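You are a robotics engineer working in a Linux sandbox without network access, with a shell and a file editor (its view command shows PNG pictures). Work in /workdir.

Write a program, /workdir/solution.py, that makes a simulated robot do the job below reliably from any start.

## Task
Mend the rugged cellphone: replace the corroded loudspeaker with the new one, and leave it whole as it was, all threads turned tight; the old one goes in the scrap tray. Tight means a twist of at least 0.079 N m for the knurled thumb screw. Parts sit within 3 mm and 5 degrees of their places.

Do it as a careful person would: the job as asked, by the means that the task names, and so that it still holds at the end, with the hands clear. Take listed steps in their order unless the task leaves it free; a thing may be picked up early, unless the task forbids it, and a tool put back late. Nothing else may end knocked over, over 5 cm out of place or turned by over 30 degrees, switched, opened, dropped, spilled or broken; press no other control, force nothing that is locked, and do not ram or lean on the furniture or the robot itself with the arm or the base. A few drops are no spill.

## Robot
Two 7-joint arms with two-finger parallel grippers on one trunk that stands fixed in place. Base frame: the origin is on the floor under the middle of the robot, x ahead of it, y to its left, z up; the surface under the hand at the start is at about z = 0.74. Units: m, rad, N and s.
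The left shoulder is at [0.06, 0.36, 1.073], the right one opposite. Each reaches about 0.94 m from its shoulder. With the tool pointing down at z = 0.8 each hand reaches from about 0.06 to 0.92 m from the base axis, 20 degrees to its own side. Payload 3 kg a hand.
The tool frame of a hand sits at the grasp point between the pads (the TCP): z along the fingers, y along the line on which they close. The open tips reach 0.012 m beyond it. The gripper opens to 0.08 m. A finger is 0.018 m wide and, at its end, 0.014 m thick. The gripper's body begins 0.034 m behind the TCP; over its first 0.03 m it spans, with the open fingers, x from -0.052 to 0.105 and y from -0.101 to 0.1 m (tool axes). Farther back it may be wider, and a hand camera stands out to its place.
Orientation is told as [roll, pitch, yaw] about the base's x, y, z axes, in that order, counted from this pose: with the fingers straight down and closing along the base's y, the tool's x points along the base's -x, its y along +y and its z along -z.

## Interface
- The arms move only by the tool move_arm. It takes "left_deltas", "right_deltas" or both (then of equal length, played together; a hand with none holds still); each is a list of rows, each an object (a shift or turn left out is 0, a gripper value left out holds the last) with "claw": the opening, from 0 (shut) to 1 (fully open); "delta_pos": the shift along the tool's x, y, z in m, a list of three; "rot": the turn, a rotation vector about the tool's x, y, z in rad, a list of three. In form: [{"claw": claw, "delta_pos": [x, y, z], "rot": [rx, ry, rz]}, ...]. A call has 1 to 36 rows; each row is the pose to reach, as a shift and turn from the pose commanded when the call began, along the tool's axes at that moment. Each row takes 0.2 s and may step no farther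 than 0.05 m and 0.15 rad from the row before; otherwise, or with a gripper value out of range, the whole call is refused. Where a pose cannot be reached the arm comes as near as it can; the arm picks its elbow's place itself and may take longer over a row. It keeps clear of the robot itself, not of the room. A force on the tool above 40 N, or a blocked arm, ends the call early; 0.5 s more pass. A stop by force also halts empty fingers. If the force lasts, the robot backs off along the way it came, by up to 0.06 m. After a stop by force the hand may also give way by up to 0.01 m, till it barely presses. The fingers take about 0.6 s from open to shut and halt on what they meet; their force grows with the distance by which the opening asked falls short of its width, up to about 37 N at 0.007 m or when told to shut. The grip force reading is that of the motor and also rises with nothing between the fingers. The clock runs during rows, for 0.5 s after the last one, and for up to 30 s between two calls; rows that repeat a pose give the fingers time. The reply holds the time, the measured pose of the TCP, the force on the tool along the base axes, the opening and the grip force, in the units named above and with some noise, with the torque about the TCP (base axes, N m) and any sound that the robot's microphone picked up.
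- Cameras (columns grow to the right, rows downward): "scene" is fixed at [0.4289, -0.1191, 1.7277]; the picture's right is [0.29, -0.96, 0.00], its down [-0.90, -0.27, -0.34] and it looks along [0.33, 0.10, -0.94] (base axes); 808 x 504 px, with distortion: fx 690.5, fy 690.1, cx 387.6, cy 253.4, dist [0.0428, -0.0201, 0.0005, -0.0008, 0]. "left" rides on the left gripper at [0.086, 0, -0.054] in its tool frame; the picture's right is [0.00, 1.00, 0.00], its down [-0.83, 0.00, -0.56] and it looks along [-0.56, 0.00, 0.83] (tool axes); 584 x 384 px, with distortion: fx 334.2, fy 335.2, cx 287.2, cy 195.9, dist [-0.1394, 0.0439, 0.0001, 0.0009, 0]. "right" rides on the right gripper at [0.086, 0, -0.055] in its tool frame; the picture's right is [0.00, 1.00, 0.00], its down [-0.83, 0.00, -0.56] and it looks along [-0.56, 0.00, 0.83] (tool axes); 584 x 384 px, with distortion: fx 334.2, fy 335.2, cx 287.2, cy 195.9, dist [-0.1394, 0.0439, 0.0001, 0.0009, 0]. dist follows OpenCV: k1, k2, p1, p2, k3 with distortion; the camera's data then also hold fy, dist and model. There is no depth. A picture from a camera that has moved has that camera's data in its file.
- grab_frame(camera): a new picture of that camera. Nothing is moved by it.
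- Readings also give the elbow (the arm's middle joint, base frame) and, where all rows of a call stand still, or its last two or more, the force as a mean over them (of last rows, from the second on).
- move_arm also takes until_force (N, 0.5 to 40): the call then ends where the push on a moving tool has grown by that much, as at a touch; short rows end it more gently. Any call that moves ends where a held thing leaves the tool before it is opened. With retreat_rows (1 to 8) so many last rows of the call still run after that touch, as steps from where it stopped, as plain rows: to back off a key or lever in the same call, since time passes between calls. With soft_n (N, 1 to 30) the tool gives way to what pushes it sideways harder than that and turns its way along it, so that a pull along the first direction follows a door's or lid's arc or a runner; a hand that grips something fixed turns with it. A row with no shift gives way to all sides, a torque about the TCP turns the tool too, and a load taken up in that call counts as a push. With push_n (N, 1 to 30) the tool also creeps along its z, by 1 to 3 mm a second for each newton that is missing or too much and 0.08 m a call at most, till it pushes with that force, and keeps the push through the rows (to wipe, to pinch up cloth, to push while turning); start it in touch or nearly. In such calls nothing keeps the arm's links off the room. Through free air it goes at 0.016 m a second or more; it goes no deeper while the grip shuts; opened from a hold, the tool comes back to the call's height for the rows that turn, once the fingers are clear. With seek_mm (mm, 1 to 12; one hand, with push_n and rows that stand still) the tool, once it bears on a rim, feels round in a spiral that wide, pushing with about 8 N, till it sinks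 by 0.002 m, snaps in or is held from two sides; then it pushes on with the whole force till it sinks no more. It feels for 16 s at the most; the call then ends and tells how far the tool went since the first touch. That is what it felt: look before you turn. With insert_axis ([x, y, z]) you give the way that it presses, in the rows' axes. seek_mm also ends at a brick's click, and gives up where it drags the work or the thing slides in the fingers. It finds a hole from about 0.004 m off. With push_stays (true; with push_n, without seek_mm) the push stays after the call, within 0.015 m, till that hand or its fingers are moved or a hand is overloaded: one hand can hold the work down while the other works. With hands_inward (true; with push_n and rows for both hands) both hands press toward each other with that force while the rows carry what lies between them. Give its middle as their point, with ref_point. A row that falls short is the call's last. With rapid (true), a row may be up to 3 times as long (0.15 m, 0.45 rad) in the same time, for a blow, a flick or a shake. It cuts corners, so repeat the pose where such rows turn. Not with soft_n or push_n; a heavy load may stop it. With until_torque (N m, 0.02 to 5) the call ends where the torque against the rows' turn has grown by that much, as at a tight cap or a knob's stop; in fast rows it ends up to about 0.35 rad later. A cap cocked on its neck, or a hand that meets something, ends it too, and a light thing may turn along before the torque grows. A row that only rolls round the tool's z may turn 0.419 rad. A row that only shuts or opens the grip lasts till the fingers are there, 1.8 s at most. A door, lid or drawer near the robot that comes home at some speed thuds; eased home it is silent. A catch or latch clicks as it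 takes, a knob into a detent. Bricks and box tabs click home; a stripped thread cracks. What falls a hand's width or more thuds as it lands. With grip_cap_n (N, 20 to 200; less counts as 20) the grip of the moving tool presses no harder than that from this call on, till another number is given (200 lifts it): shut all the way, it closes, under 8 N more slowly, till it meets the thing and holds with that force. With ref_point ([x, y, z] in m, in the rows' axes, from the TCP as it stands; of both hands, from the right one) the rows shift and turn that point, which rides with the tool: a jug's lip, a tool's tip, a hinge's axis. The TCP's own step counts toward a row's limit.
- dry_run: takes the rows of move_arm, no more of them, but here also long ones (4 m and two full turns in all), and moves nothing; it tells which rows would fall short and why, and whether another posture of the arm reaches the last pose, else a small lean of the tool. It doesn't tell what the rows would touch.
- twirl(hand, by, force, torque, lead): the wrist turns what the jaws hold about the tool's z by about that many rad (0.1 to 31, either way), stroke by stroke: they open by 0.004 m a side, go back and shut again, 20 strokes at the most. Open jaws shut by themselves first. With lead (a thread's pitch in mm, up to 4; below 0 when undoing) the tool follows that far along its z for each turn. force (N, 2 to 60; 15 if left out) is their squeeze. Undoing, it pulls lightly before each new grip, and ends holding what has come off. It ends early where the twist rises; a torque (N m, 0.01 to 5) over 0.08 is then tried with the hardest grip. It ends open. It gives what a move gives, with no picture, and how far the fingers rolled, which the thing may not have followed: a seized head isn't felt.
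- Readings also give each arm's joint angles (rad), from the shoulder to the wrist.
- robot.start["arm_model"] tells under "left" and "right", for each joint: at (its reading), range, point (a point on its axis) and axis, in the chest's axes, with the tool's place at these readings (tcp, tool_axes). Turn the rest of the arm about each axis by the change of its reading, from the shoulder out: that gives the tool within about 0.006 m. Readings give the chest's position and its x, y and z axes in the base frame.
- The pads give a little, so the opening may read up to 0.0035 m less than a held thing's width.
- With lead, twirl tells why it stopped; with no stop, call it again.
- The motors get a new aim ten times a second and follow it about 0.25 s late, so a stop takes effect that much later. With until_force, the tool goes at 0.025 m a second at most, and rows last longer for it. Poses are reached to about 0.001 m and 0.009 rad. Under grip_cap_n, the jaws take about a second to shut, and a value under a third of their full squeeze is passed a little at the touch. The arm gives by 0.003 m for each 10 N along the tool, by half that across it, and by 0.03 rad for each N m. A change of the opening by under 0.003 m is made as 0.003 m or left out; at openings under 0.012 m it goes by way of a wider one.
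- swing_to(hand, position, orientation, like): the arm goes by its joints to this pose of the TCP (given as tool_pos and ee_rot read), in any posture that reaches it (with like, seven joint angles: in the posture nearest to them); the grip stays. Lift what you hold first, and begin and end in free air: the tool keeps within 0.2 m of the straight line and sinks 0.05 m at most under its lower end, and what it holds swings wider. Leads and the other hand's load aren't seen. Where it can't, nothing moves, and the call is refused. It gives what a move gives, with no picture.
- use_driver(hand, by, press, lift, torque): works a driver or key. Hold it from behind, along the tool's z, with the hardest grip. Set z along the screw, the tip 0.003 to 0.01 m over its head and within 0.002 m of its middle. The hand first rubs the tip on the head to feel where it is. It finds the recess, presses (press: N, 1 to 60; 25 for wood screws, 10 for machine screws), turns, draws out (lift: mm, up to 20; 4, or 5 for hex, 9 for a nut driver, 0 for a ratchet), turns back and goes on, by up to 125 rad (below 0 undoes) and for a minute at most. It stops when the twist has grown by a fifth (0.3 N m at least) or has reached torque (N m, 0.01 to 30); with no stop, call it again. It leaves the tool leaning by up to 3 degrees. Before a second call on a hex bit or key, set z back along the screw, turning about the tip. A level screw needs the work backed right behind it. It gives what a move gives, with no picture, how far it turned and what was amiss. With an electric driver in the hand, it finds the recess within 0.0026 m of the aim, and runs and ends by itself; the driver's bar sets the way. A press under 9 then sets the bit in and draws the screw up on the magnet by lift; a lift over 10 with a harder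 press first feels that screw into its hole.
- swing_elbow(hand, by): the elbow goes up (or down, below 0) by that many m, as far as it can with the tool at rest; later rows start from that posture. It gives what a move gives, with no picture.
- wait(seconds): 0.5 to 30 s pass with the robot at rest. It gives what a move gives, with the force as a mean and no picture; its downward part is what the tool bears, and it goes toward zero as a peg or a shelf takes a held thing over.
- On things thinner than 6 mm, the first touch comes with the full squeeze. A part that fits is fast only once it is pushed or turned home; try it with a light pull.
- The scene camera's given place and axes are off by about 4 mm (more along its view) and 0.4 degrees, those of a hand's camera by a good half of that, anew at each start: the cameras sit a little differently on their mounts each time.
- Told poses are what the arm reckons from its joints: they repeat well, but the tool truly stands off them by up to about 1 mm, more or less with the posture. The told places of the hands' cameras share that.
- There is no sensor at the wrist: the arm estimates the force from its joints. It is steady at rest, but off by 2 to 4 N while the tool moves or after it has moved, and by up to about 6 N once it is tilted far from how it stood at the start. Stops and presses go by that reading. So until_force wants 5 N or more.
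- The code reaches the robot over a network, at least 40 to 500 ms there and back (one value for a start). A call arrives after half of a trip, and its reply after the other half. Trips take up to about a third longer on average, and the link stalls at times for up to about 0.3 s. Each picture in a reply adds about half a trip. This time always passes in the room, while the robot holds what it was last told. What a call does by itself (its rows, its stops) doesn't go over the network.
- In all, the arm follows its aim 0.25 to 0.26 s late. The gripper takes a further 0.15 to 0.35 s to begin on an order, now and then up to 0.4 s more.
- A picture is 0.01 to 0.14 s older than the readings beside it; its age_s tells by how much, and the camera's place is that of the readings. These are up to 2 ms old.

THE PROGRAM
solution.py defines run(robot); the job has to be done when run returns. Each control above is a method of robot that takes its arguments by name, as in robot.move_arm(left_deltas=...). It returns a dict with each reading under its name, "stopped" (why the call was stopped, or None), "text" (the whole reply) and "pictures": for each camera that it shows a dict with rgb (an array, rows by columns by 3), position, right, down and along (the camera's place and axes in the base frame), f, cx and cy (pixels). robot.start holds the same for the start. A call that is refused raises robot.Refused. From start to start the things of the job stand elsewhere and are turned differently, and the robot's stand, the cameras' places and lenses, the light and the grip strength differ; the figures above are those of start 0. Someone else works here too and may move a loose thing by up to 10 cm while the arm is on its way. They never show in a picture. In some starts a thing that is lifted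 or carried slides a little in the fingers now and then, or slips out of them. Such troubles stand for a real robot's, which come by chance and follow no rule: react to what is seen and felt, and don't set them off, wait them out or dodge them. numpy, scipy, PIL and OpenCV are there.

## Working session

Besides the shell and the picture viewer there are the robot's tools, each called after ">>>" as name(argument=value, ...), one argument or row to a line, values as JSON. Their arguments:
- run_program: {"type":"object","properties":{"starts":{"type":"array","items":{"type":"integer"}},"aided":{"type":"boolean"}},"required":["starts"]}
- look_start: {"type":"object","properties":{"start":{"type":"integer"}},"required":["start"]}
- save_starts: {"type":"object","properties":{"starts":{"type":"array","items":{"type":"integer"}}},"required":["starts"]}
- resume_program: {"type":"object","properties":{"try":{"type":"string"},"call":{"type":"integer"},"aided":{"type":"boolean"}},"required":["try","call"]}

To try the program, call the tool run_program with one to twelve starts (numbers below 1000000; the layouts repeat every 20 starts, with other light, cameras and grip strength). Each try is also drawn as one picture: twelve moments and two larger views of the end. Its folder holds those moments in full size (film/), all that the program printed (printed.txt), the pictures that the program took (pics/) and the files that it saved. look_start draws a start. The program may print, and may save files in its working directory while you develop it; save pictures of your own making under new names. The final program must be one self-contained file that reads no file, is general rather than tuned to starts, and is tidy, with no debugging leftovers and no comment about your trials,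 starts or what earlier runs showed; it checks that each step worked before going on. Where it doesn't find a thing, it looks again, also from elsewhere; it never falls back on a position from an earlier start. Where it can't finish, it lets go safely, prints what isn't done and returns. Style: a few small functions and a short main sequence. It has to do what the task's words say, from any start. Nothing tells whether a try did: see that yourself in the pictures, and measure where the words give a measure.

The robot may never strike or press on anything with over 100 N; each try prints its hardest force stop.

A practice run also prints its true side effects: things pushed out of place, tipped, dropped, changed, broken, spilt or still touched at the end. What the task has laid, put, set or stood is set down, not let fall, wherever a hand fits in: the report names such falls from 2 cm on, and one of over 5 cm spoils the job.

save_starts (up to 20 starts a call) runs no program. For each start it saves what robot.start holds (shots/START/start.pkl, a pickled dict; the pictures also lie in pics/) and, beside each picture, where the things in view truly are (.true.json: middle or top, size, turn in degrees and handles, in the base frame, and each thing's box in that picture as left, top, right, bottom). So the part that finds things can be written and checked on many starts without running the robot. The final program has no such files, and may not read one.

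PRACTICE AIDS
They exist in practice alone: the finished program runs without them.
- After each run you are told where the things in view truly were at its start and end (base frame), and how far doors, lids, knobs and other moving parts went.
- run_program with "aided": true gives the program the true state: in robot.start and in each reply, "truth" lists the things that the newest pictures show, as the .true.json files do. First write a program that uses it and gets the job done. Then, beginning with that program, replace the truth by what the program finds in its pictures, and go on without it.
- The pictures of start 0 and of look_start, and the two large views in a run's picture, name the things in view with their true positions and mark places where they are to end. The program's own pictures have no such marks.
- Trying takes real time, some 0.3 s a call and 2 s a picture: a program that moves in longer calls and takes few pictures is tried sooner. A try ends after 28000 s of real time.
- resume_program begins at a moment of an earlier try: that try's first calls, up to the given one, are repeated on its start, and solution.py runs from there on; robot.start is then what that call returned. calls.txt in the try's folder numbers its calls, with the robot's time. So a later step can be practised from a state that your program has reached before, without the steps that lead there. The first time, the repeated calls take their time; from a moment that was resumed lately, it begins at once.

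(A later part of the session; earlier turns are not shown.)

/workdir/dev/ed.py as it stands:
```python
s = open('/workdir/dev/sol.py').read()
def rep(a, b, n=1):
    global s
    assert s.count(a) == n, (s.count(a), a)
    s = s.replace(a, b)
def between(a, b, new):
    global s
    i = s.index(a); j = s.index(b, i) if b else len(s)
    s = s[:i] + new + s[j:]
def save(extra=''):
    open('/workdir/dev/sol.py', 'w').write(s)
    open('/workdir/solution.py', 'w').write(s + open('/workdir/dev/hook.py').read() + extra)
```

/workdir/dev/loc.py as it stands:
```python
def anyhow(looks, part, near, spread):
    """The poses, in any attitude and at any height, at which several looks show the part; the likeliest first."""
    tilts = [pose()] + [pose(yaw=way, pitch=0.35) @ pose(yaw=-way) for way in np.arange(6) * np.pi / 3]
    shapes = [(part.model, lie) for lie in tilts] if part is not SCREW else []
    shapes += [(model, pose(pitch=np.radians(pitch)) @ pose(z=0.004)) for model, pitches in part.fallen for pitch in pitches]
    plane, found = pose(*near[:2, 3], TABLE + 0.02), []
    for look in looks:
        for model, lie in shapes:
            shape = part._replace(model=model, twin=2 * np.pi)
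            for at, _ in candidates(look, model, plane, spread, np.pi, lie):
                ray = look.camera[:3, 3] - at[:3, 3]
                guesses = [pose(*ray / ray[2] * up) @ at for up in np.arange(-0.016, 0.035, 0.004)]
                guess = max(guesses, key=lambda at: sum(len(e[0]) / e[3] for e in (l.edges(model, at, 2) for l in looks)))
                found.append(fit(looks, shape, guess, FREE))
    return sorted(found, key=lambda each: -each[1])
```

View /workdir/dev/a.png

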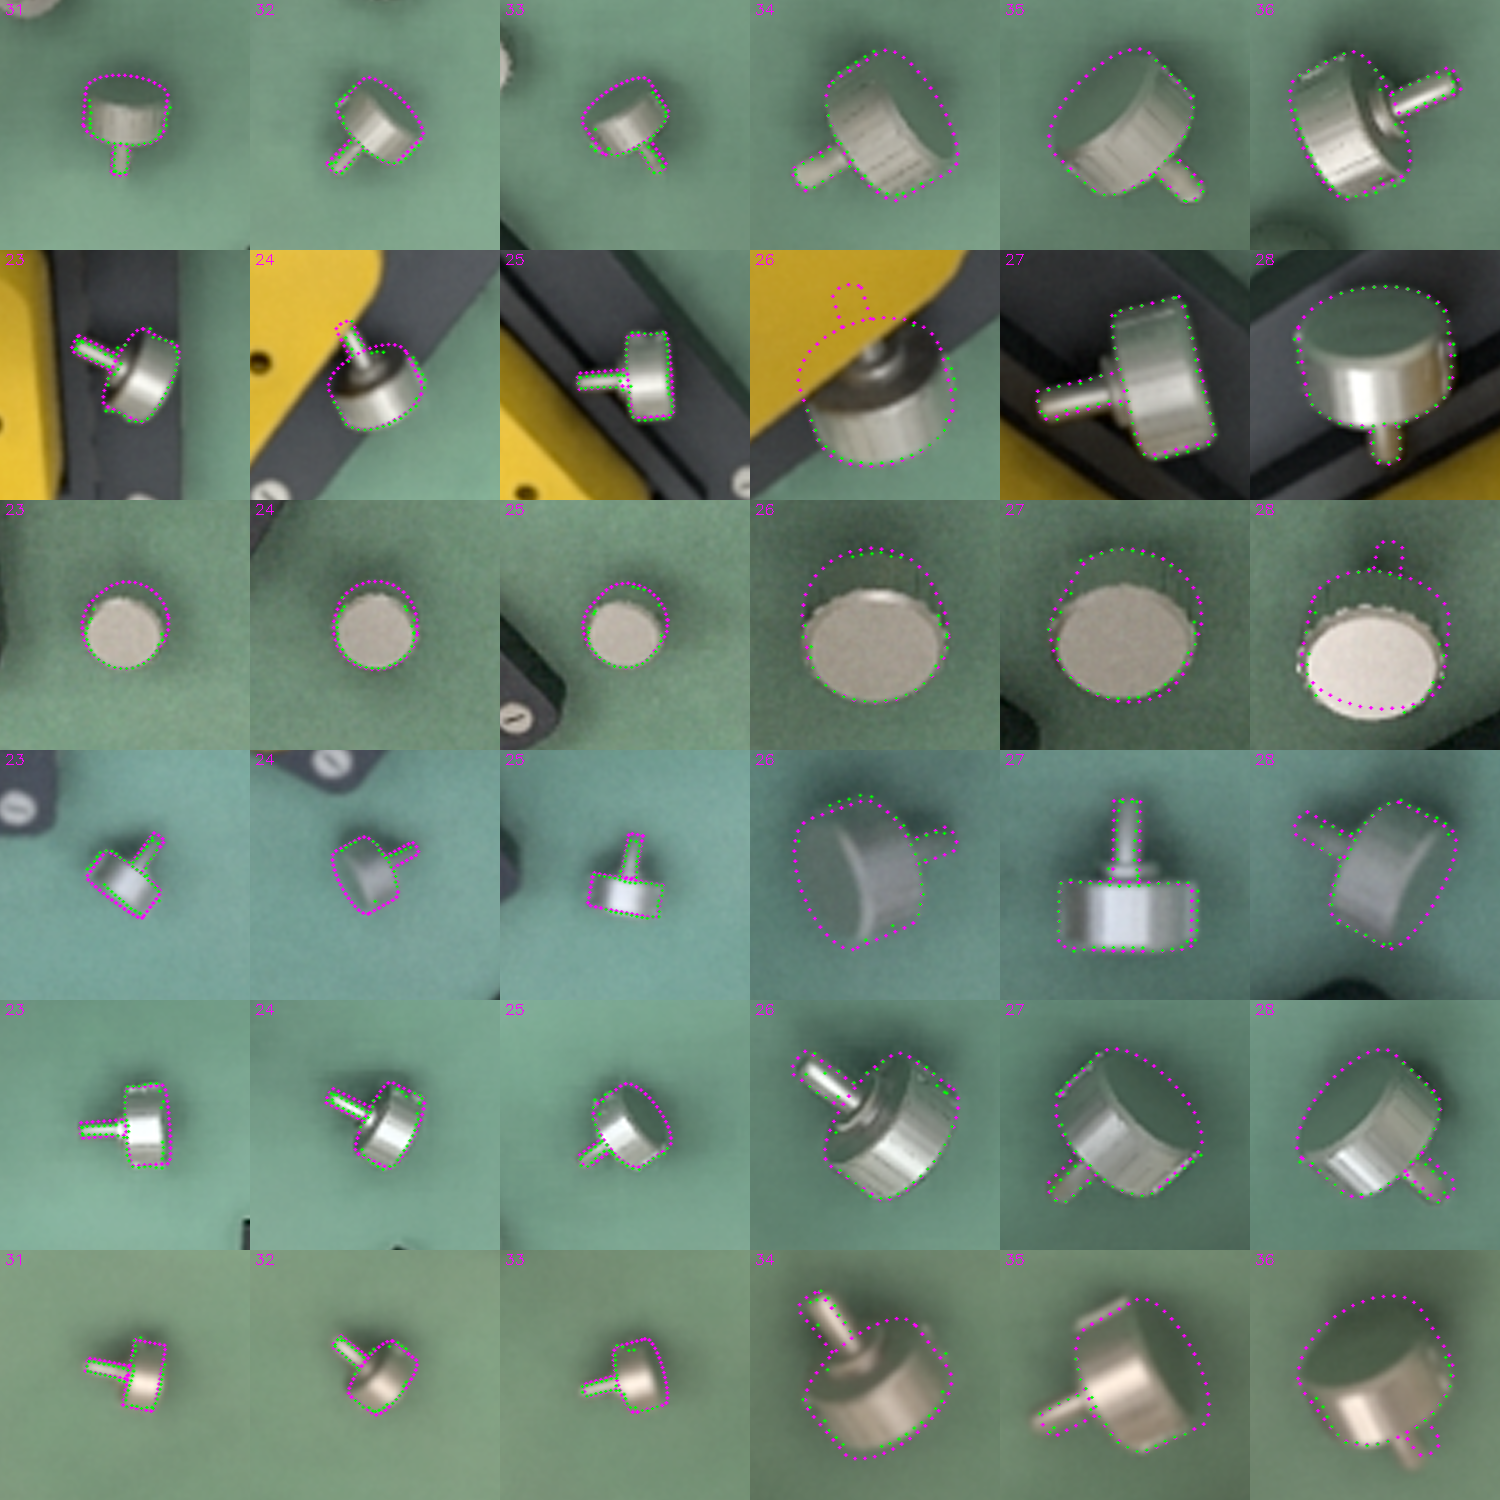

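```bash
cd /workdir/dev; wc -l sol.py hook.py loc.py ed.py; sed -n 1,420p sol.py
```

```text
  778 sol.py
  108 hook.py
   15 loc.py
   12 ed.py
  913 total
"""Replace the loudspeaker of a rugged cellphone, looking with the two hand cameras.

Poses are 4x4 matrices in the base frame. A part's pose lies in the middle of its top face,
z up, x along the phone; a hand's pose is its TCP, z up along the fingers, y across the jaws.
"""
from collections import namedtuple
from itertools import chain

import cv2
import numpy as np
from scipy.spatial.transform import Rotation

MM = 0.001
TABLE = 0.74
TIPS = 0.0125      # from the TCP to the ends of the fingers
CLEAR = 0.055      # above the table: over everything that lies on it, bar the leaflet
REACH = 0.79       # from the shoulder, with the fingers straight down
ALONG = -np.pi / 2  # the yaw at which the phone is first looked for
PITCH = 0.8        # of the thumb screws, in mm
TIGHT = 0.079      # N m
THREAD = 0.0042    # the way of a thumb screw from resting on its thread to tight
SMALL = 0.03       # a load narrower than this doesn't block the camera's view
TRIES = 4
FLIP = np.diag([-1.0, 1.0, -1.0, 1.0])


class Stuck(Exception):
    """A step can't be finished."""


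class Slipped(Exception):
    """The held part has left the fingers."""


# ---------------------------------------------------------------- geometry

def pose(x=0.0, y=0.0, z=0.0, yaw=0.0, pitch=0.0, roll=0.0):
    m = np.eye(4)
    m[:3, :3] = Rotation.from_euler('xyz', [roll, pitch, yaw]).as_matrix()
    m[:3, 3] = x, y, z
    return m


def numbers(m):
    return np.r_[m[:3, 3], Rotation.from_matrix(m[:3, :3]).as_euler('xyz')[::-1]]


def nudge(m, step):
    """The pose shifted by step[:3] and turned by step[3:], in its own axes."""
    change = np.eye(4)
    change[:3, :3] = Rotation.from_rotvec(step[3:]).as_matrix()
    change[:3, 3] = step[:3]
    return m @ change


def offset(a, b):
    """The step that nudges a to b."""
    change = np.linalg.inv(a) @ b
    return np.r_[change[:3, 3], Rotation.from_matrix(change[:3, :3]).as_rotvec()]


def place(at, points):
    return points @ at[:3, :3].T + at[:3, 3]


def raised(m, by):
    return pose(z=by) @ m


def at_height(m, z):
    return raised(m, z - m[2, 3])


def level(m):
    return pose(*numbers(m)[:4])


def apart(a, b):
    return np.linalg.norm(a[:2, 3] - b[:2, 3])


def tilt(m):
    return np.arccos(np.clip(m[2, 2], -1, 1))


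def wrap(angle, period=2 * np.pi):
    return (angle + period / 2) % period - period / 2


# ---------------------------------------------------------------- what the parts look like

LIGHT = np.array([1.0, 0.0, 0.0])
DARK = -np.array([0.5, 0.7, 0.0])
GOLD = np.array([0.7, 0.0, -0.7])
RED = np.array([0.7, -0.7, 0.0])
RUST = np.array([0.9, -0.5, 0.0])
STEEL = np.array([0.2, -0.2, 0.8])
PALE = np.array([0.7, -0.5, 0.4])


def spaced(count):
    count = int(round(count))
    return (np.arange(count) + 0.5) / max(count, 1) * 2 - 1


def edge(tone, long, wide, corner=0.0, x=0.0, y=0.0, z=0.0, foot=None, gap=2.0, keep=None):
    """Points round a rounded rectangle (mm), as rows of: place, inward normal, change of colour
    on going in, and height of the foot of its wall."""
    half = [long / 2 - corner, wide / 2 - corner]
    rows = []
    for side in range(4):
        c, s = np.cos(side * np.pi / 2), np.sin(side * np.pi / 2)
        out, along = half[side % 2], half[1 - side % 2]
        local = [(out + corner, t * along, 0.0) for t in spaced(2 * along / gap)]
        local += [(out + corner * np.cos(t), along + corner * np.sin(t), t)
                  for t in (spaced(corner * np.pi / 2 / gap) + 1) * np.pi / 4]
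        rows += [(x + c * u - s * v, y + s * u + c * v, t + side * np.pi / 2) for u, v, t in local]
    return np.array([[u * MM, v * MM, z * MM, -np.cos(t), -np.sin(t), 0, *tone, (z if foot is None else foot) * MM]
                     for u, v, t in rows if keep is None or keep(u, v)])


def ring(tone, size, **where):
    return edge(tone, size, size, size / 2, gap=size / 5, **where)


def block(long, wide, corner, top, foot):
    return np.vstack([edge(LIGHT, long, wide, corner, z=z, gap=corner / 3)[:, :3] for z in (top, foot)])


def solid(tone, *blocks):
    """A model for any attitude: a function that gives the outline of the blocks as seen from a point."""
    def outline(eye):
        across, rows, hulls = np.linalg.svd(eye[None])[2][1:].T, [], []
        for corners in blocks:
            flat = np.float32(corners @ across / (1 - corners @ eye / (eye @ eye))[:, None])
            order = cv2.convexHull(flat, returnPoints=False).ravel()
            loop = np.c_[corners, flat][np.r_[order, order[0]]]
            way = np.r_[0, np.cumsum(np.linalg.norm(np.diff(loop[:, 3:], axis=0), axis=1))]
            here, on = (np.transpose([np.interp(np.arange(0, way[-1], 0.0012) + step, way, each) for each in loop.T])
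                        for step in (0, 1e-4))
            rows += [[*a[:3], *(b - a)[:3], *(corners.mean(0) - a[:3]), *tone] for a, b in zip(here, on)
                     if all(cv2.pointPolygonTest(hull, a[3:], False) < 0 for hull in hulls)]
            hulls.append(flat[order])
        return np.array(rows)
    return outline


# height: of the top over the foot; least: the share of its edges that has to be seen;
# twin: the turn after which it looks the same; width: between the jaws; rise: of the TCP over the top in a grip;
# fallen: further models, each with the pitches (degrees) at which a part that has fallen is looked for
Part = namedtuple('Part', 'name model height least twin width rise fallen', defaults=(2 * np.pi, 0.0, 0.0, ()))

SHELL = Part('rear shell', np.vstack(
    [edge(DARK, 33.9, 39.9, 4, x=-6), ring(DARK, 10.7, x=-35), edge(GOLD, 127.2, 57.2, 9, foot=-20, gap=8)]
    + [edge(DARK, 1.65, 22, x=x, gap=5.4) for x in (21, 25, 29, 33, 37)]), 0.020, 0.6, width=0.058, rise=-0.002)
BATTERY = Part('battery', np.vstack(
    [edge(LIGHT, 44.3, 35.35, x=4.2)] + [edge(GOLD, 5.8, 5.15, x=-23.7, y=y, keep=lambda u, v: u > -26)
                                         for y in (-8, 0, 8)]), 0.008, 0.7, width=0.038, rise=0.006)
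FRAME = Part('inner frame', np.vstack(
    [edge(LIGHT, 94.7, 46.8, gap=2.5, keep=lambda u, v: abs(u) > 34), ring(DARK, 4.4, x=-40.7),
     edge(GOLD, 6, 24, x=-30.9, z=4, foot=0, gap=1.5, keep=lambda u, v: u < -31.4)]
    + [edge(DARK, 1.1, 18, x=x, gap=6) for x in (34.6, 37.1)]), 0.002, 0.6, width=0.047, rise=0.010)
SPEAKER = block(20, 28, 2, -1, -7)
NEW = Part('new loudspeaker', np.vstack(
    [edge(DARK, 12.9, 19.8, 3, z=-1, gap=1.2), edge(LIGHT, 7.4, 12.1, 1.7, z=-1, gap=1.2)]),
    0.007, 0.7, np.pi, 0.028, 0.009, [(solid(PALE, SPEAKER), (90, 180))])
OLD = Part('corroded loudspeaker', edge(RUST, 20, 28, 2, z=-1, gap=1.2), 0.007, 0.6, np.pi, 0.028, 0.009,
           [(solid(tone, SPEAKER), (0, 90)) for tone in (RUST, -RED)])
SCRAP = OLD._replace(model=edge(-RED, 20, 28, 2, z=-1, foot=-7, gap=1.2), least=0.55)
SCREW = Part('thumb screw', ring(STEEL, 16.2, z=-0.6), 0.018, 0.7, 0.001, 0.016, 0.0035,
             [(solid(PALE, block(16.2, 16.2, 8.1, -0.3, -7.7), block(3.2, 3.2, 1.6, -8, -18)), (0, 57, 90, 180))])
TIP = SCREW._replace(model=edge(DARK, 3.2, 3.2, 1.6, z=-18, gap=0.5, keep=lambda u, v: u < 0.2))
POSTS = Part('open phone', np.vstack([ring(GOLD, 9.45, x=x) for x in (-55.3, 55.3)]), 0.0385, 0.7, np.pi)
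POCKET = Part('speaker pocket', np.vstack(
    [edge(GOLD, 3.4, 5.4, y=y, gap=1) for y in (-6, 6)] + [edge(DARK, 23.2, 31.4, z=3, foot=0)]), 0.021, 0.65, np.pi)
STAND = Part('screw stand', edge(DARK, 35.8, 89.7, foot=-2, gap=3), 0.002, 0.75, np.pi)
TRAY = Part('scrap tray', edge(RED, 85.5, 111, 8, z=-2, foot=-18.5, gap=5), 0.022, 0.55, np.pi)
REST = Part('spare part rest', edge(LIGHT, 70, 70, 8, gap=4), 0.003, 0.75, np.pi / 2)

# how far a fit may move a pose (m, rad): lying flat, flat at any height, lying anyhow, between the jaws
FLAT = np.array([1, 1, 1e-6, 1e-5, 1e-5, 1])
LEVEL = np.array([1, 1, 0.003, 1e-5, 1e-5, 1])
LOOSE = np.array([1, 1, 0.005, 0.05, 0.05, 1])
FREE = np.array([1, 1, 1, 0.5, 0.5, 1])
HELD = np.array([0.005, 0.001, 0.002, 0.005, 0.02, 0.01])
SIDEWAYS = np.array([0.005, 0.002, 1e-6, 1e-5, 1e-5, 1e-5])


# ---------------------------------------------------------------- seeing

def project(rows, onto):
    """The places and inward normals of an outline under a mapping onto a plane."""
    uv, along, inward = (onto(rows[:, :3] + 1e-4 * way) for way in (0, rows[:, 3:6], rows[:, 6:9]))
    normal = (along - uv)[:, ::-1] * [1, -1]
    normal /= np.linalg.norm(normal, axis=1)[:, None] + 1e-15
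    return uv, normal * np.sign(np.sum(normal * (inward - uv), 1))[:, None]


class Look:
    """One picture of a hand camera."""

    def __init__(self, picture, hand, mount):
        self.lens, self.hand, self.camera = picture, hand, hand @ mount
        self.rgb = cv2.GaussianBlur(picture['rgb'].astype(np.float32), (0, 0), 0.6)

    def pixels(self, points, camera=None):
        camera = self.camera if camera is None else camera
        ahead = (points - camera[:3, 3]) @ camera[:3, :3]
        x, y = (np.clip(ahead[..., k] / np.maximum(ahead[..., 2], MM), -2, 2) for k in (0, 1))
        k1, k2, p1, p2, k3 = self.lens['dist']
        r = x * x + y * y
        grow = 1 + r * (k1 + r * (k2 + r * k3))
        u = x * grow + 2 * p1 * x * y + p2 * (r + 2 * x * x)
        v = y * grow + 2 * p2 * x * y + p1 * (r + 2 * y * y)
        return np.stack([self.lens['f'] * u + self.lens['cx'], self.lens['fy'] * v + self.lens['cy']], -1)

    def inside(self, uv):
        return np.all((uv > 3) & (uv < np.array(self.rgb.shape[1::-1]) - 4), -1)

    def colours(self, uv, rgb=None):
        return cv2.remap(self.rgb if rgb is None else rgb, uv.astype(np.float32), None, cv2.INTER_CUBIC,
                         borderMode=cv2.BORDER_REPLICATE)

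    def pixel_size(self, at):
        return np.linalg.norm(self.camera[:3, 3] - at[:3, 3]) / self.lens['f']

    def top_view(self, at, cells, cell):
        """The plane of a pose seen from above (rows along its x), and which cells are in the picture."""
        x, y = np.mgrid[-cells:cells + 1, -cells:cells + 1] * cell
        uv = self.pixels(place(at, np.dstack([x, y, 0 * x])))
        soft = cv2.GaussianBlur(self.rgb, (0, 0), 0.5 * cell / self.pixel_size(at))
        return self.colours(uv, soft), self.inside(uv)

    def outline(self, model, at):
        """The model's edges as the camera sees them, as rows of: place, direction, way in and change of colour.
        A wall that faces the camera ends at its foot."""
        eye = place(np.linalg.inv(at), self.camera[:3, 3])
        if callable(model):
            return model(eye)
        points, inward = model[:, :3].copy(), model[:, 3:6]
        facing = np.sum((eye - points) * inward, 1) < 0
        points[facing, 2] = model[facing, 9]
        return np.c_[points, np.cross(inward, [0, 0, 1]), inward, model[:, 6:9]]

    def edges(self, model, at, reach):
        """Pairs each point of the model with the best edge within so many pixels.
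        Gives the points, their edges' pixels and normals, and how many points might have been paired."""
        rows = self.outline(model, at)
        uv, normal = project(rows, lambda points: self.pixels(place(at, points)))
        steps = np.arange(-reach - 1, reach + 1.1, 0.5)
        colours = self.colours(uv[:, None] + steps[:, None] * normal[:, None])
        profile = np.einsum('nsc,nc->ns', colours, rows[:, 9:])
        slope = (profile[:, 2:] - profile[:, :-2]) / (colours.mean((1, 2))[:, None] + 15)
        peak = (slope[:, 1:-1] >= slope[:, 2:]) & (slope[:, 1:-1] > slope[:, :-2])
        best = np.argmax(slope[:, 1:-1] * peak / (1 + (steps[2:-2] / reach) ** 2), 1)
        each = np.arange(len(rows))
        before, top, after = (slope[each, best + k] for k in range(3))
        shift = steps[best + 2] + 0.25 * (after - before) / np.maximum(2 * top - before - after, 1e-6)
        seen = self.inside(uv)
        good = seen & peak[each, best] & (top > 0.04)
        return rows[good, :3], (uv + shift[:, None] * normal)[good], normal[good], max(seen.sum(), 0.6 * len(rows))

    def misses(self, edges, at, camera=None):
        points, uv, normal, _ = edges
        return np.sum((self.pixels(place(at, points), camera) - uv) * normal, 1)

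    def match(self, part, at):
        """The share of the part's edges that the picture shows where they belong."""
        edges = self.edges(part.model, at, 2)
        return np.sum(np.abs(self.misses(edges, at)) < 1) / edges[3]


def solve(misses, step, give, reach):
    """Least squares that heeds stray edges little and keeps the step to about `give`."""
    for _ in range(3):
        miss = misses(step)
        weight = 1 / np.hypot(1, miss / max(0.4, reach / 4))
        slopes = np.array([misses(step + 1e-6 * unit) - miss for unit in np.eye(len(step))]) * 1e6
        step = step - np.linalg.lstsq(np.vstack([(slopes * weight).T, np.diag(1 / give)]),
                                      np.r_[miss * weight, step / give], rcond=None)[0]
    return step


def fit(looks, part, guess, give, reach=8):
    """Pulls the part's model onto the pictures' edges; gives its pose and how well it matches."""
    step = np.zeros(6)
    for pixels in (reach, reach * 0.6, 3, 2):
        edges = [(look, look.edges(part.model, nudge(guess, step), pixels)) for look in looks]
        step = solve(lambda x: np.concatenate([look.misses(each, nudge(guess, x)) for look, each in edges]),
                     step, give, pixels)
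    at = nudge(guess, step) @ pose(yaw=wrap(step[5], part.twin) - step[5])
    return at, np.mean([look.match(part, at) for look in looks])


def candidates(look, model, near, spread, turn, lie=np.eye(4)):
    """The three poses within a distance and a turn of a level pose at which the picture is most like the model,
    each with how many pixels it may be off."""
    size = np.linalg.norm(look.outline(model, near)[:, :2], axis=1).max()
    cell = max(size / 22, look.pixel_size(near), spread / 200)
    border = int(max(size * 1.3, 0.02) / cell) + 2
    top, seen = look.top_view(near, int(spread / cell) + border, cell)
    top = np.log(np.maximum(cv2.GaussianBlur(top, (0, 0), 0.7), 0) + 20)
    field = np.dstack(np.gradient(top, axis=(0, 1)))
    field *= seen[..., None] / (np.linalg.norm(field, axis=2, keepdims=True) + 0.05)
    eye = place(np.linalg.inv(near), look.camera[:3, 3])

    def shadow(points):
        return (eye + (points - eye) * (eye[2] / (eye[2] - points[:, 2:])))[:, :2]

    best, best_yaw = -np.inf, 0.0
    for yaw in turn * spaced(max(1, 2 * turn * size / cell / 1.5)):
        turned = pose(yaw=yaw) @ lie
        rows = look.outline(model, near @ turned)
        points, normals = project(rows, lambda points: shadow(place(turned, points)))
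        stamp = np.zeros((2 * border + 1, 2 * border + 1, 6), np.float32)
        cells = np.clip(np.round(points / cell).astype(int) + border, 0, 2 * border)
        np.add.at(stamp, tuple(cells.T), (normals[:, :, None] * rows[:, None, 9:] / len(rows)).reshape(-1, 6))
        score = cv2.matchTemplate(field.astype(np.float32), stamp, cv2.TM_CCORR)
        best_yaw = np.where(score > best, yaw, best_yaw)
        best = np.maximum(score, best)
    for _ in range(3):
        row, column = np.unravel_index(np.argmax(best), best.shape)
        x, y = (np.array([row, column]) - len(best) // 2) * cell
        yield near @ pose(x, y, 0, best_yaw[row, column]) @ lie, 3 + 2 * cell / look.pixel_size(near)
        cv2.circle(best, (int(column), int(row)), max(2, border // 3), -1e9, -1)


def search(look, part, near, spread, turn=np.pi):
    """The level poses near a pose at which a picture shows the part, the likeliest first."""
    guesses = [*candidates(look, part.model, level(near), spread, min(turn, part.twin / 2)), (level(near), 8)]
    found = [fit([look], part, at, LEVEL, reach) for at, reach in guesses]
    return [at for at, match in sorted(found, key=lambda each: -each[1]) if match > 0.45]


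def free_spot(look, part, near, hands):
    """The nearest pose on bare table that leaves room for the part and the fingers."""
    cell, cells = 0.004, 80
    middle = pose(near[0, 3], near[1, 3], TABLE)
    top, seen = look.top_view(middle, cells, cell)
    tint = np.log(np.maximum(top, 0) + 10)
    tint -= np.median(tint[seen], 0)
    shade = tint.mean(2)
    bare = seen & (np.abs(tint - shade[..., None]).max(2) < 0.1) & (np.abs(shade) < 0.5)
    room = cv2.distanceTransform(np.pad(bare, 1).astype(np.uint8), cv2.DIST_L2, 5)[1:-1, 1:-1] * cell
    needed = max(np.abs(part.model[:, 0]).max(), part.width / 2 + 0.022) + 0.016
    steps = (np.argwhere(room > needed) - cells) * cell
    spots = [pose(*(near[:2, 3] + step), TABLE + part.height, numbers(near)[3])
             for step in sorted(steps, key=np.linalg.norm) if step[0] <= 0]
    for spot in spots:
        if all(hand.strain(spot) == 0 for hand in hands):
            return spot
    raise Stuck(f'there is no room to lay the {part.name} down')


# ---------------------------------------------------------------- moving

class Hand:
    """One arm with its camera. Rows count from the pose last told, so that is kept as `aim`."""

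    def __init__(self, robot, side):
        self.robot, self.side, self.sign, self.load = robot, side, {'left': 1, 'right': -1}[side], None
        self.read(robot.start)
        self.aim = self.at
        self.shoulder = np.add(robot.start['chest position'], robot.start['arm_model'][side]['point'][0])
        self.wrist_middle = np.mean(robot.start['arm_model'][side]['range'][6])
        picture, camera = robot.start['pictures'][side], np.eye(4)
        camera[:3] = np.transpose([picture[key] for key in ('right', 'down', 'along', 'position')])
        self.mount = nudge(np.eye(4), offset(self.at, camera))

    def read(self, reply):
        self.at = pose(*reply[self.side + '_tool_pos'], *reply[self.side + '_ee_rot'][::-1])
        self.width, self.stopped = reply[self.side + '_width'], reply['stopped']
        self.wrist, self.twist = reply[self.side + '_joint angles'][6], reply[self.side + '_torque'][2]

    def bearing(self, at):
        return np.arctan2(*(at[:3, 3] - self.shoulder)[1::-1])

    def strain(self, at):
        """How far a place lies beyond reach with the fingers straight down."""
        return max(0.0, np.linalg.norm((at[:3, 3] - self.shoulder)[:2]) - REACH)

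    def easy_yaw(self, at):
        """The yaw at which the wrist would stand in the middle of its range at that place."""
        return (numbers(self.aim)[3] - self.sign * (self.wrist - self.wrist_middle)
                + self.bearing(at) - self.bearing(self.aim))

    def facing(self, at):
        """The two wrists are mirror images: the right hand takes things the other way round."""
        return at if self.side == 'left' else at @ pose(yaw=np.pi)

    def leaning(self, at):
        """The pose with the fingers leaning outward as far as is needed to reach it."""
        out, lean = self.bearing(at), np.eye(4)
        lean[:3, 3] = at[:3, 3]
        return lean @ pose(yaw=out, pitch=-5 * self.strain(at)) @ pose(yaw=-out) @ np.linalg.inv(lean) @ at

    def over(self, at):
        """The pose high enough for the fingers and their load to pass over everything."""
        below = max(TIPS, self.load.rise + self.load.height if self.load else 0)
        return at_height(at, max(at[2, 3], TABLE + CLEAR + below))

    def play(self, path, opening=None, **options):
        steps = [offset(self.aim @ FLIP, at @ FLIP).tolist() for at in path]
        rows = [dict(delta_pos=step[:3], rot=step[3:]) for step in steps]
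        if opening is not None:
            rows[0]['claw'] = min(opening / 0.08, 1.0)
        self.read(self.robot.move_arm(**{self.side + '_deltas': rows}, **options))
        self.aim = self.at if self.stopped else path[-1]
        if self.load and (self.width < self.load.width - 0.005 or 'left the tool' in (self.stopped or '')):
            self.load = None
            raise Slipped

    def move(self, goal, opening=None, step=None, settle=0, **options):
        """Goes straight to a pose, turning the way round that the wrist allows."""
        step = step or (0.02 if self.load else 0.04)
        start, end, middle = numbers(self.aim), numbers(goal), self.easy_yaw(goal)
        end[3] = middle + wrap(end[3] - middle)
        rows = max(np.linalg.norm((end - start)[:3]) / step, np.linalg.norm((end - start)[3:]) / 0.12)
        path = [pose(*each) for each in np.linspace(start, end, int(rows) + 2)[1:]] + [goal] * settle
        for first in range(0, len(path), 25):
```

```bash
cd /workdir/dev; sed -n 421,1000p sol.py
```

```text
            self.play(path[first:first + 25], opening, **options)
            if self.stopped and options:
                return
            if self.stopped:
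                raise Stuck(f'the {self.side} arm was stopped: {self.stopped}')
        if settle:
            miss = offset(goal, self.at)
            self.aim = nudge(goal, miss / 2 if np.linalg.norm(miss[:3]) < 0.002 else miss)

    def lower(self, goal, force=6, step=0.002):
        """Goes down gently to a pose, or as far as it can; gives the height that is left."""
        self.move(goal, step=step, until_force=force)
        if self.stopped:
            self.aim = at_height(goal, self.at[2, 3])
        return self.at[2, 3] - goal[2, 3]

    def seek(self):
        self.play([self.aim] * 3, push_n=8, seek_mm=3)
        self.aim = self.at

    def rise(self):
        self.move(self.over(self.aim), step=0.006, until_force=20)
        if self.stopped:
            raise Stuck(f'the {self.side} hand is caught')

    def jaws(self, opening):
        self.load = None
        self.play([self.aim], opening)

    def twirl(self, screw, **options):
        """Turns a screw; if the jaws end open, they are set back on its head."""
        self.read(self.robot.twirl(hand=self.side, **options))
        self.aim, reason = self.at, self.stopped
        if self.width > SCREW.width + 0.003:
            self.move(pose(*screw[:2, 3], screw[2, 3] + SCREW.rise, numbers(self.at)[3]), step=0.002)
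        return reason

    def look(self, view, opening=None):
        self.move(view, opening, settle=2)
        return Look(self.robot.grab_frame(camera=self.side)['pictures'][self.side], self.at, self.mount)

    def view(self, at, height):
        """The pose at that height over a place from which the camera has it in sight."""
        back = min(0.0, 0.054 - 0.6 * height)
        return self.leaning(self.over(self.facing(level(at)) @ pose(back, 0, height)))

    def overview(self, at, height, yaw):
        """The pose that high over the table from which the camera looks outward at a place."""
        return self.leaning(pose(*at[:2, 3], TABLE + height, yaw) @ pose(0.054 - 0.6 * height))

    def retire(self):
        self.move(pose(0.45, self.sign * 0.4, TABLE + 0.26), 0.08)


def calibrate(hand, shell):
    """Finds how the camera truly sits on the hand, from views of the shell from all sides."""
    easy = hand.easy_yaw(shell)
    views = [(1, 0.0, 0.16), (1, 0.07, 0.06), (1, -0.07, 0.06), (2, 0.0, 0.045), (0, 0.0, 0.045), (-1, 0.0, 0.08),
             (-2, 0.0, 0.045)]
    looks = [hand.look(hand.leaning(pose(*shell[:3, 3], easy + hand.sign * yaw) @ pose(0, aside, up)), 0.08)
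             for yaw, aside, up in views]
    found = search(looks[0], SHELL, shell, 0.03, 0.2)
    shell, step = at_height(found[0], shell[2, 3]) if found else shell, np.zeros(12)
    give = np.r_[FLAT, [0.01] * 3, [0.004] * 3]
    for pixels in (20, 12, 7, 4, 2, 2):
        model = SHELL.model if pixels < 5 else SHELL.model[SHELL.model[:, 0] < 0.015]
        edges = [(look, look.edges(model, nudge(shell, step[:6]), pixels)) for look in looks]
        step = solve(lambda x: np.concatenate([
            look.misses(each, nudge(shell, x[:6]), look.hand @ nudge(hand.mount, x[6:])) for look, each in edges]),
            step, give, pixels)
        for look in looks:
            look.camera = look.hand @ nudge(hand.mount, step[6:])
    if np.median([look.match(SHELL, nudge(shell, step[:6])) for look in looks]) < 0.6:
        raise Stuck(f'the pictures of the {hand.side} camera make no sense')
    hand.mount = nudge(hand.mount, step[6:])


def measure(hand, part, near):
    """The pose of a part that lies about there, from two close looks; or None."""
    view = hand.view(near, 0.045)
    aside = hand.look(view @ pose(0, -np.copysign(0.04, view[0, 1]), 0.02), None if hand.load else 0.08)
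    for at in search(aside, part, near, 0.02, 0.3)[:1]:
        looks = [aside, hand.look(hand.view(at, 0.045))]
        at, match = fit(looks, part, at, LOOSE)
        if match > part.least:
            if at[2, 2] > np.cos(0.05):
                top = near[2, 3] if abs(at[2, 3] - near[2, 3]) < 0.0015 else at[2, 3]
                at, _ = fit(looks, part, at_height(level(at), top), FLAT, 4)
            return at
    return None


def sightings(hand, part, near, heights):
    """Rough poses at which the part may lie, seen from these heights and from several sides."""
    for height in heights:
        for yaw in (0.0, 0.6, -0.6):
            yield from search(hand.look(hand.overview(near, height, yaw)), part, near, height * 0.9)


def find(hand, part, near):
    """Measures a part where it is thought to be, or else looks for it from higher up and other sides."""
    for guess in chain([near], sightings(hand, part, near, (0.17, 0.33))):
        at = measure(hand, part, guess)
        if at is not None:
            return at
    raise Stuck(f'the {part.name} is nowhere to be seen')


def grasp(hand, part, at):
    """Shuts the jaws on a part; tells whether they hold it."""
    grip = hand.leaning(hand.facing(at) @ pose(z=part.rise))
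    grip = at_height(grip, max(grip[2, 3], TABLE + TIPS))
    hand.move(hand.over(grip), part.width + 0.014, settle=1)
    if hand.lower(grip, 8) < 0.002:
        hand.jaws(0.0)
    if abs(hand.width + 0.001 - part.width) < 0.002:
        return True
    let_go(hand, part)
    return False


def let_go(hand, part):
    hand.jaws(part.width + 0.014)
    hand.rise()


def lift(hand, part, at):
    """Lifts the gripped part from its pose; gives its pose in the hand, which the jaws have centred."""
    x, _, z, _, pitch, _ = numbers(np.linalg.inv(hand.at) @ at)
    hand.load = part
    hand.rise()
    return pose(x, 0, z) @ hand.facing(pose(pitch=pitch))


def held(hand, grip, goal):
    """Carries the part over its goal and looks how it now lies in the hand."""
    look = hand.look(hand.over(hand.leaning(goal @ np.linalg.inv(grip))))
    at, match = fit([look], hand.load, look.hand @ grip, HELD, 12)
    return np.linalg.inv(look.hand) @ at if match > hand.load.least else grip


def put(hand, grip, goal, slack):
    """Lowers the held part to its goal, feeling for it if it lands on a rim; tells whether it got there."""
    down = hand.leaning(goal @ np.linalg.inv(grip))
    hand.move(at_height(down, hand.aim[2, 3] - 0.003))
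    if hand.lower(raised(down, -0.005)) - 0.005 > slack:
        hand.seek()
    return abs(hand.at[2, 3] - down[2, 3]) < slack


def insert(hand, look, grip, goal, depth):
    """Feels for a hole with light taps of the held screw, whose tip the look shows; tells whether it went in."""
    for aside in [np.eye(4)] * 2 + [pose(yaw=turn) @ pose(0.0012) @ pose(yaw=-turn) for turn in np.arange(6) * 2.4]:
        at, match = fit([look], TIP, look.hand @ grip, SIDEWAYS, 14)
        grip = np.linalg.inv(look.hand) @ at if match > TIP.least else grip
        down = hand.leaning(goal @ aside @ np.linalg.inv(grip))
        hand.move(at_height(down, hand.aim[2, 3]))
        hand.lower(raised(down, depth + 0.001))
        sunk = depth + 0.0035 - hand.lower(raised(down, -0.0035), step=0.001)
        if not hand.stopped or sunk > 0.55 * depth:
            return bool(hand.stopped)
        if sunk < 0.002:
            grip = raised(grip, sunk)
        hand.move(raised(hand.aim, max(sunk, 0) + 0.004))
    return False


def undo(hand, at):
    """Turns the gripped screw till it comes off its thread; gives its pose then."""
    for _ in range(8):
        hand.twirl(at, by=-31, force=20, lead=-PITCH)
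        if hand.width < SCREW.width + 0.003:
            hand.jaws(0.0)
            return raised(at, 0.0095)
    raise Stuck('a thumb screw does not come off')


def stroke(hand):
    """Turns the screw on a little with the hardest grip; gives the twist that it bore."""
    hand.jaws(0.0)
    hand.play([hand.aim @ pose(yaw=-turn) for turn in (0.03, 0.06, 0.09)])
    twist = hand.twist
    hand.jaws(SCREW.width + 0.008)
    return twist - hand.twist


def tighten(hand, at):
    """Turns a screw down to a pose and then tight; tells whether it is felt to be tight."""
    if not any(hand.twirl(at, by=31, force=15, lead=PITCH, torque=0.1) for _ in range(6)):
        raise Stuck('a thumb screw does not take')
    hand.move(pose(*at[:2, 3], at[2, 3] + SCREW.rise, hand.easy_yaw(at) + 0.7), settle=1)
    twists = [stroke(hand) for _ in range(8)]
    while np.mean(twists[-5:]) < 1.2 * TIGHT and len(twists) < 18:
        twists.append(stroke(hand))
    hand.rise()
    return np.mean(twists[-5:]) > TIGHT


# ---------------------------------------------------------------- the job

# mark: the thing by which the place is found (None: the base); at: the part's pose on it;
# slack: in the depth felt; play: in the pose seen
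Seat = namedtuple('Seat', 'mark at slack play', defaults=(0.0015, 0.002))


class Bench:
    """The two hands, and where each thing was last seen."""

    def __init__(self, robot):
        self.hands = Hand(robot, 'left'), Hand(robot, 'right')
        self.working, self.seen = None, {}

    def use(self, hand):
        if self.working not in (None, hand):
            self.working.retire()
        self.working = hand
        return hand

    def hand_for(self, *places):
        return self.use(min(self.hands, key=lambda hand: max(map(hand.strain, places))))

    def find(self, part):
        self.seen[part.name] = find(self.working, part, self.seen[part.name])
        return self.seen[part.name]

    def where(self, seat):
        return seat.at if seat.mark is None else self.seen[seat.mark.name] @ seat.at

    def sight(self, part, near):
        for at in sightings(self.working, part, near, (0.33, 0.26)):
            self.seen[part.name] = at_height(at, near[2, 3])
            return
        raise Stuck(f'the {part.name} is nowhere to be seen')

    def survey(self):
        """Finds the things from high up, and learns each camera on the closed phone."""
        left, right = self.hands
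        right.retire()
        self.use(left)
        self.sight(SHELL, pose(0.65, 0.15, TABLE + 0.041, ALONG))
        calibrate(left, self.seen[SHELL.name])
        phone = self.find(SHELL)
        self.sight(STAND, pose(phone[0, 3], phone[1, 3] + 0.15, TABLE + STAND.height))
        calibrate(self.use(right), phone)
        for part in (TRAY, REST):
            self.sight(part, pose(phone[0, 3], phone[1, 3] - 0.2, TABLE + part.height, ALONG))
        for part, seat in ((POSTS, pose(z=-0.0025)), (FRAME, pose(z=-0.0106)), (BATTERY, pose(z=-0.0025)),
                           (POCKET, pose(0.027, 0, -0.020)), (OLD, pose(0.027, 0, -0.013))):
            self.seen[part.name] = phone @ seat
        self.seen[NEW.name] = pose(*self.seen[REST.name][:2, 3], TABLE + 0.019, ALONG)

    def take(self, part, seat=None):
        """Grips a part, found by itself or by its seat; gives its pose."""
        for _ in range(TRIES):
            at = self.find(seat.mark) @ seat.at if seat else self.find(part)
            if grasp(self.working, part, at):
                return at
        raise Stuck(f'the {part.name} cannot be gripped')

    def set_down(self, part, at, seat):
        """Carries the gripped part from its pose into a seat, and lets go once it is felt to be in."""
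        hand = self.working
        grip = lift(hand, part, at)
        for _ in range(TRIES):
            if seat.mark and part.width < SMALL:
                self.find(seat.mark)
            goal = self.seen[part.name] = self.where(seat)
            grip = held(hand, grip, goal)
            if put(hand, grip, goal, seat.slack):
                return let_go(hand, part)
            hand.rise()
        raise Stuck(f'the {part.name} does not go into its place')

    def bring(self, part, seat, there=None):
        """Takes a part from where it lies and sets it into a seat."""
        for _ in range(TRIES):
            hand = self.hand_for(self.seen[part.name], self.where(seat))
            if seat.mark and part.width > SMALL:
                self.find(seat.mark)
            try:
                self.set_down(part, self.take(part), seat)
            except Slipped:
                self.seen[part.name] = at_height(hand.facing(level(hand.at)), TABLE + part.height)
                hand.rise()
                continue
            miss = offset(self.where(seat), self.find(there or part))
            if np.linalg.norm(miss[:3]) < seat.play and np.linalg.norm(miss[3:]) < 25 * seat.play:
                return
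        raise Stuck(f'the {part.name} does not get to its place')

    def lay_aside(self, part, hands):
        phone = self.seen[POSTS.name]
        hand = self.hand_for(self.seen[part.name])
        look = hand.look(hand.overview(phone, 0.33, 0.0))
        self.bring(part, Seat(None, free_spot(look, part, phone, hands), 0.003, 0.03))

    def fit_speaker(self):
        if all(hand.strain(self.seen[NEW.name]) + hand.strain(self.seen[POCKET.name]) for hand in self.hands):
            self.lay_aside(NEW, self.hands)
        self.bring(NEW, Seat(POCKET, pose(z=0.007)))

    def stand_screw(self, at, seat):
        """Carries the gripped screw from its pose into a hole, and lets go once it is felt to be in."""
        hand = self.working
        grip = lift(hand, SCREW, at)
        for _ in range(TRIES):
            look = hand.look(hand.over(hand.leaning(level(self.seen[STAND.name]))))
            if insert(hand, look, grip, self.find(seat.mark) @ seat.at, seat.slack):
                return let_go(hand, SCREW)
            hand.rise()
        raise Stuck('a thumb screw does not go into its hole')

    def unscrew(self, hole, socket):
        hand = self.hand_for(self.where(hole), self.where(socket))
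        self.stand_screw(undo(hand, self.take(SCREW, hole._replace(at=raised(hole.at, -THREAD)))), socket)

    def screw_in(self, hole, socket):
        hand = self.hand_for(self.where(hole), self.where(socket))
        self.stand_screw(self.take(SCREW, socket), hole)
        home = raised(self.take(SCREW, hole), -THREAD)
        tight = tighten(hand, home)
        if abs(find(hand, SCREW, home)[2, 3] - home[2, 3]) > 0.003:
            raise Stuck('a thumb screw stands proud')
        if not tight:
            print('A thumb screw is as tight as the fingers can turn it, which may not be enough.')


def plan(bench):
    """The steps of the job: what each one is, and the call that does it."""
    screws = [(end, Seat(SHELL, pose(-0.055 * way, 0, 0.0142, -ALONG), 0.0038),
               Seat(STAND, pose(0, 0.025 * way, 0.0205), 0.0085)) for end, way in (('upper', 1), ('lower', -1))]
    stack = [(SHELL, Seat(POSTS, pose(z=0.0025))), (BATTERY, Seat(FRAME, pose(-0.001, 0, 0.008), play=0.0025)),
             (FRAME, Seat(POSTS, pose(z=-0.0081)))]
    return ([('find the things', bench.survey)]
            + [(f'take out the {end} screw', bench.unscrew, hole, socket) for end, hole, socket in screws]
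            + [(f'take off the {part.name}', bench.lay_aside, part, bench.hands[:1]) for part, _ in stack]
            + [('scrap the old loudspeaker', bench.bring, OLD, Seat(TRAY, pose(z=-0.011), 0.003, 0.02), SCRAP),
               ('fit the new loudspeaker', bench.fit_speaker)]
            + [(f'put back the {part.name}', bench.bring, part, seat) for part, seat in reversed(stack)]
            + [(f'turn the {end} screw tight', bench.screw_in, hole, socket) for end, hole, socket in screws])


def run(robot):
    bench = Bench(robot)
    steps = plan(bench)
    try:
        while steps:
            _, step, *arguments = steps[0]
            step(*arguments)
            steps.pop(0)
    except (Stuck, Slipped, robot.Refused) as trouble:
        print(f'Stopped, as {trouble}. Not done:', '; '.join(step[0] for step in steps))
    for hand in bench.hands:
        if hand.load:
            part = hand.load
            hand.lower(at_height(hand.aim, TABLE + TIPS))
            let_go(hand, part)
        hand.retire()
```

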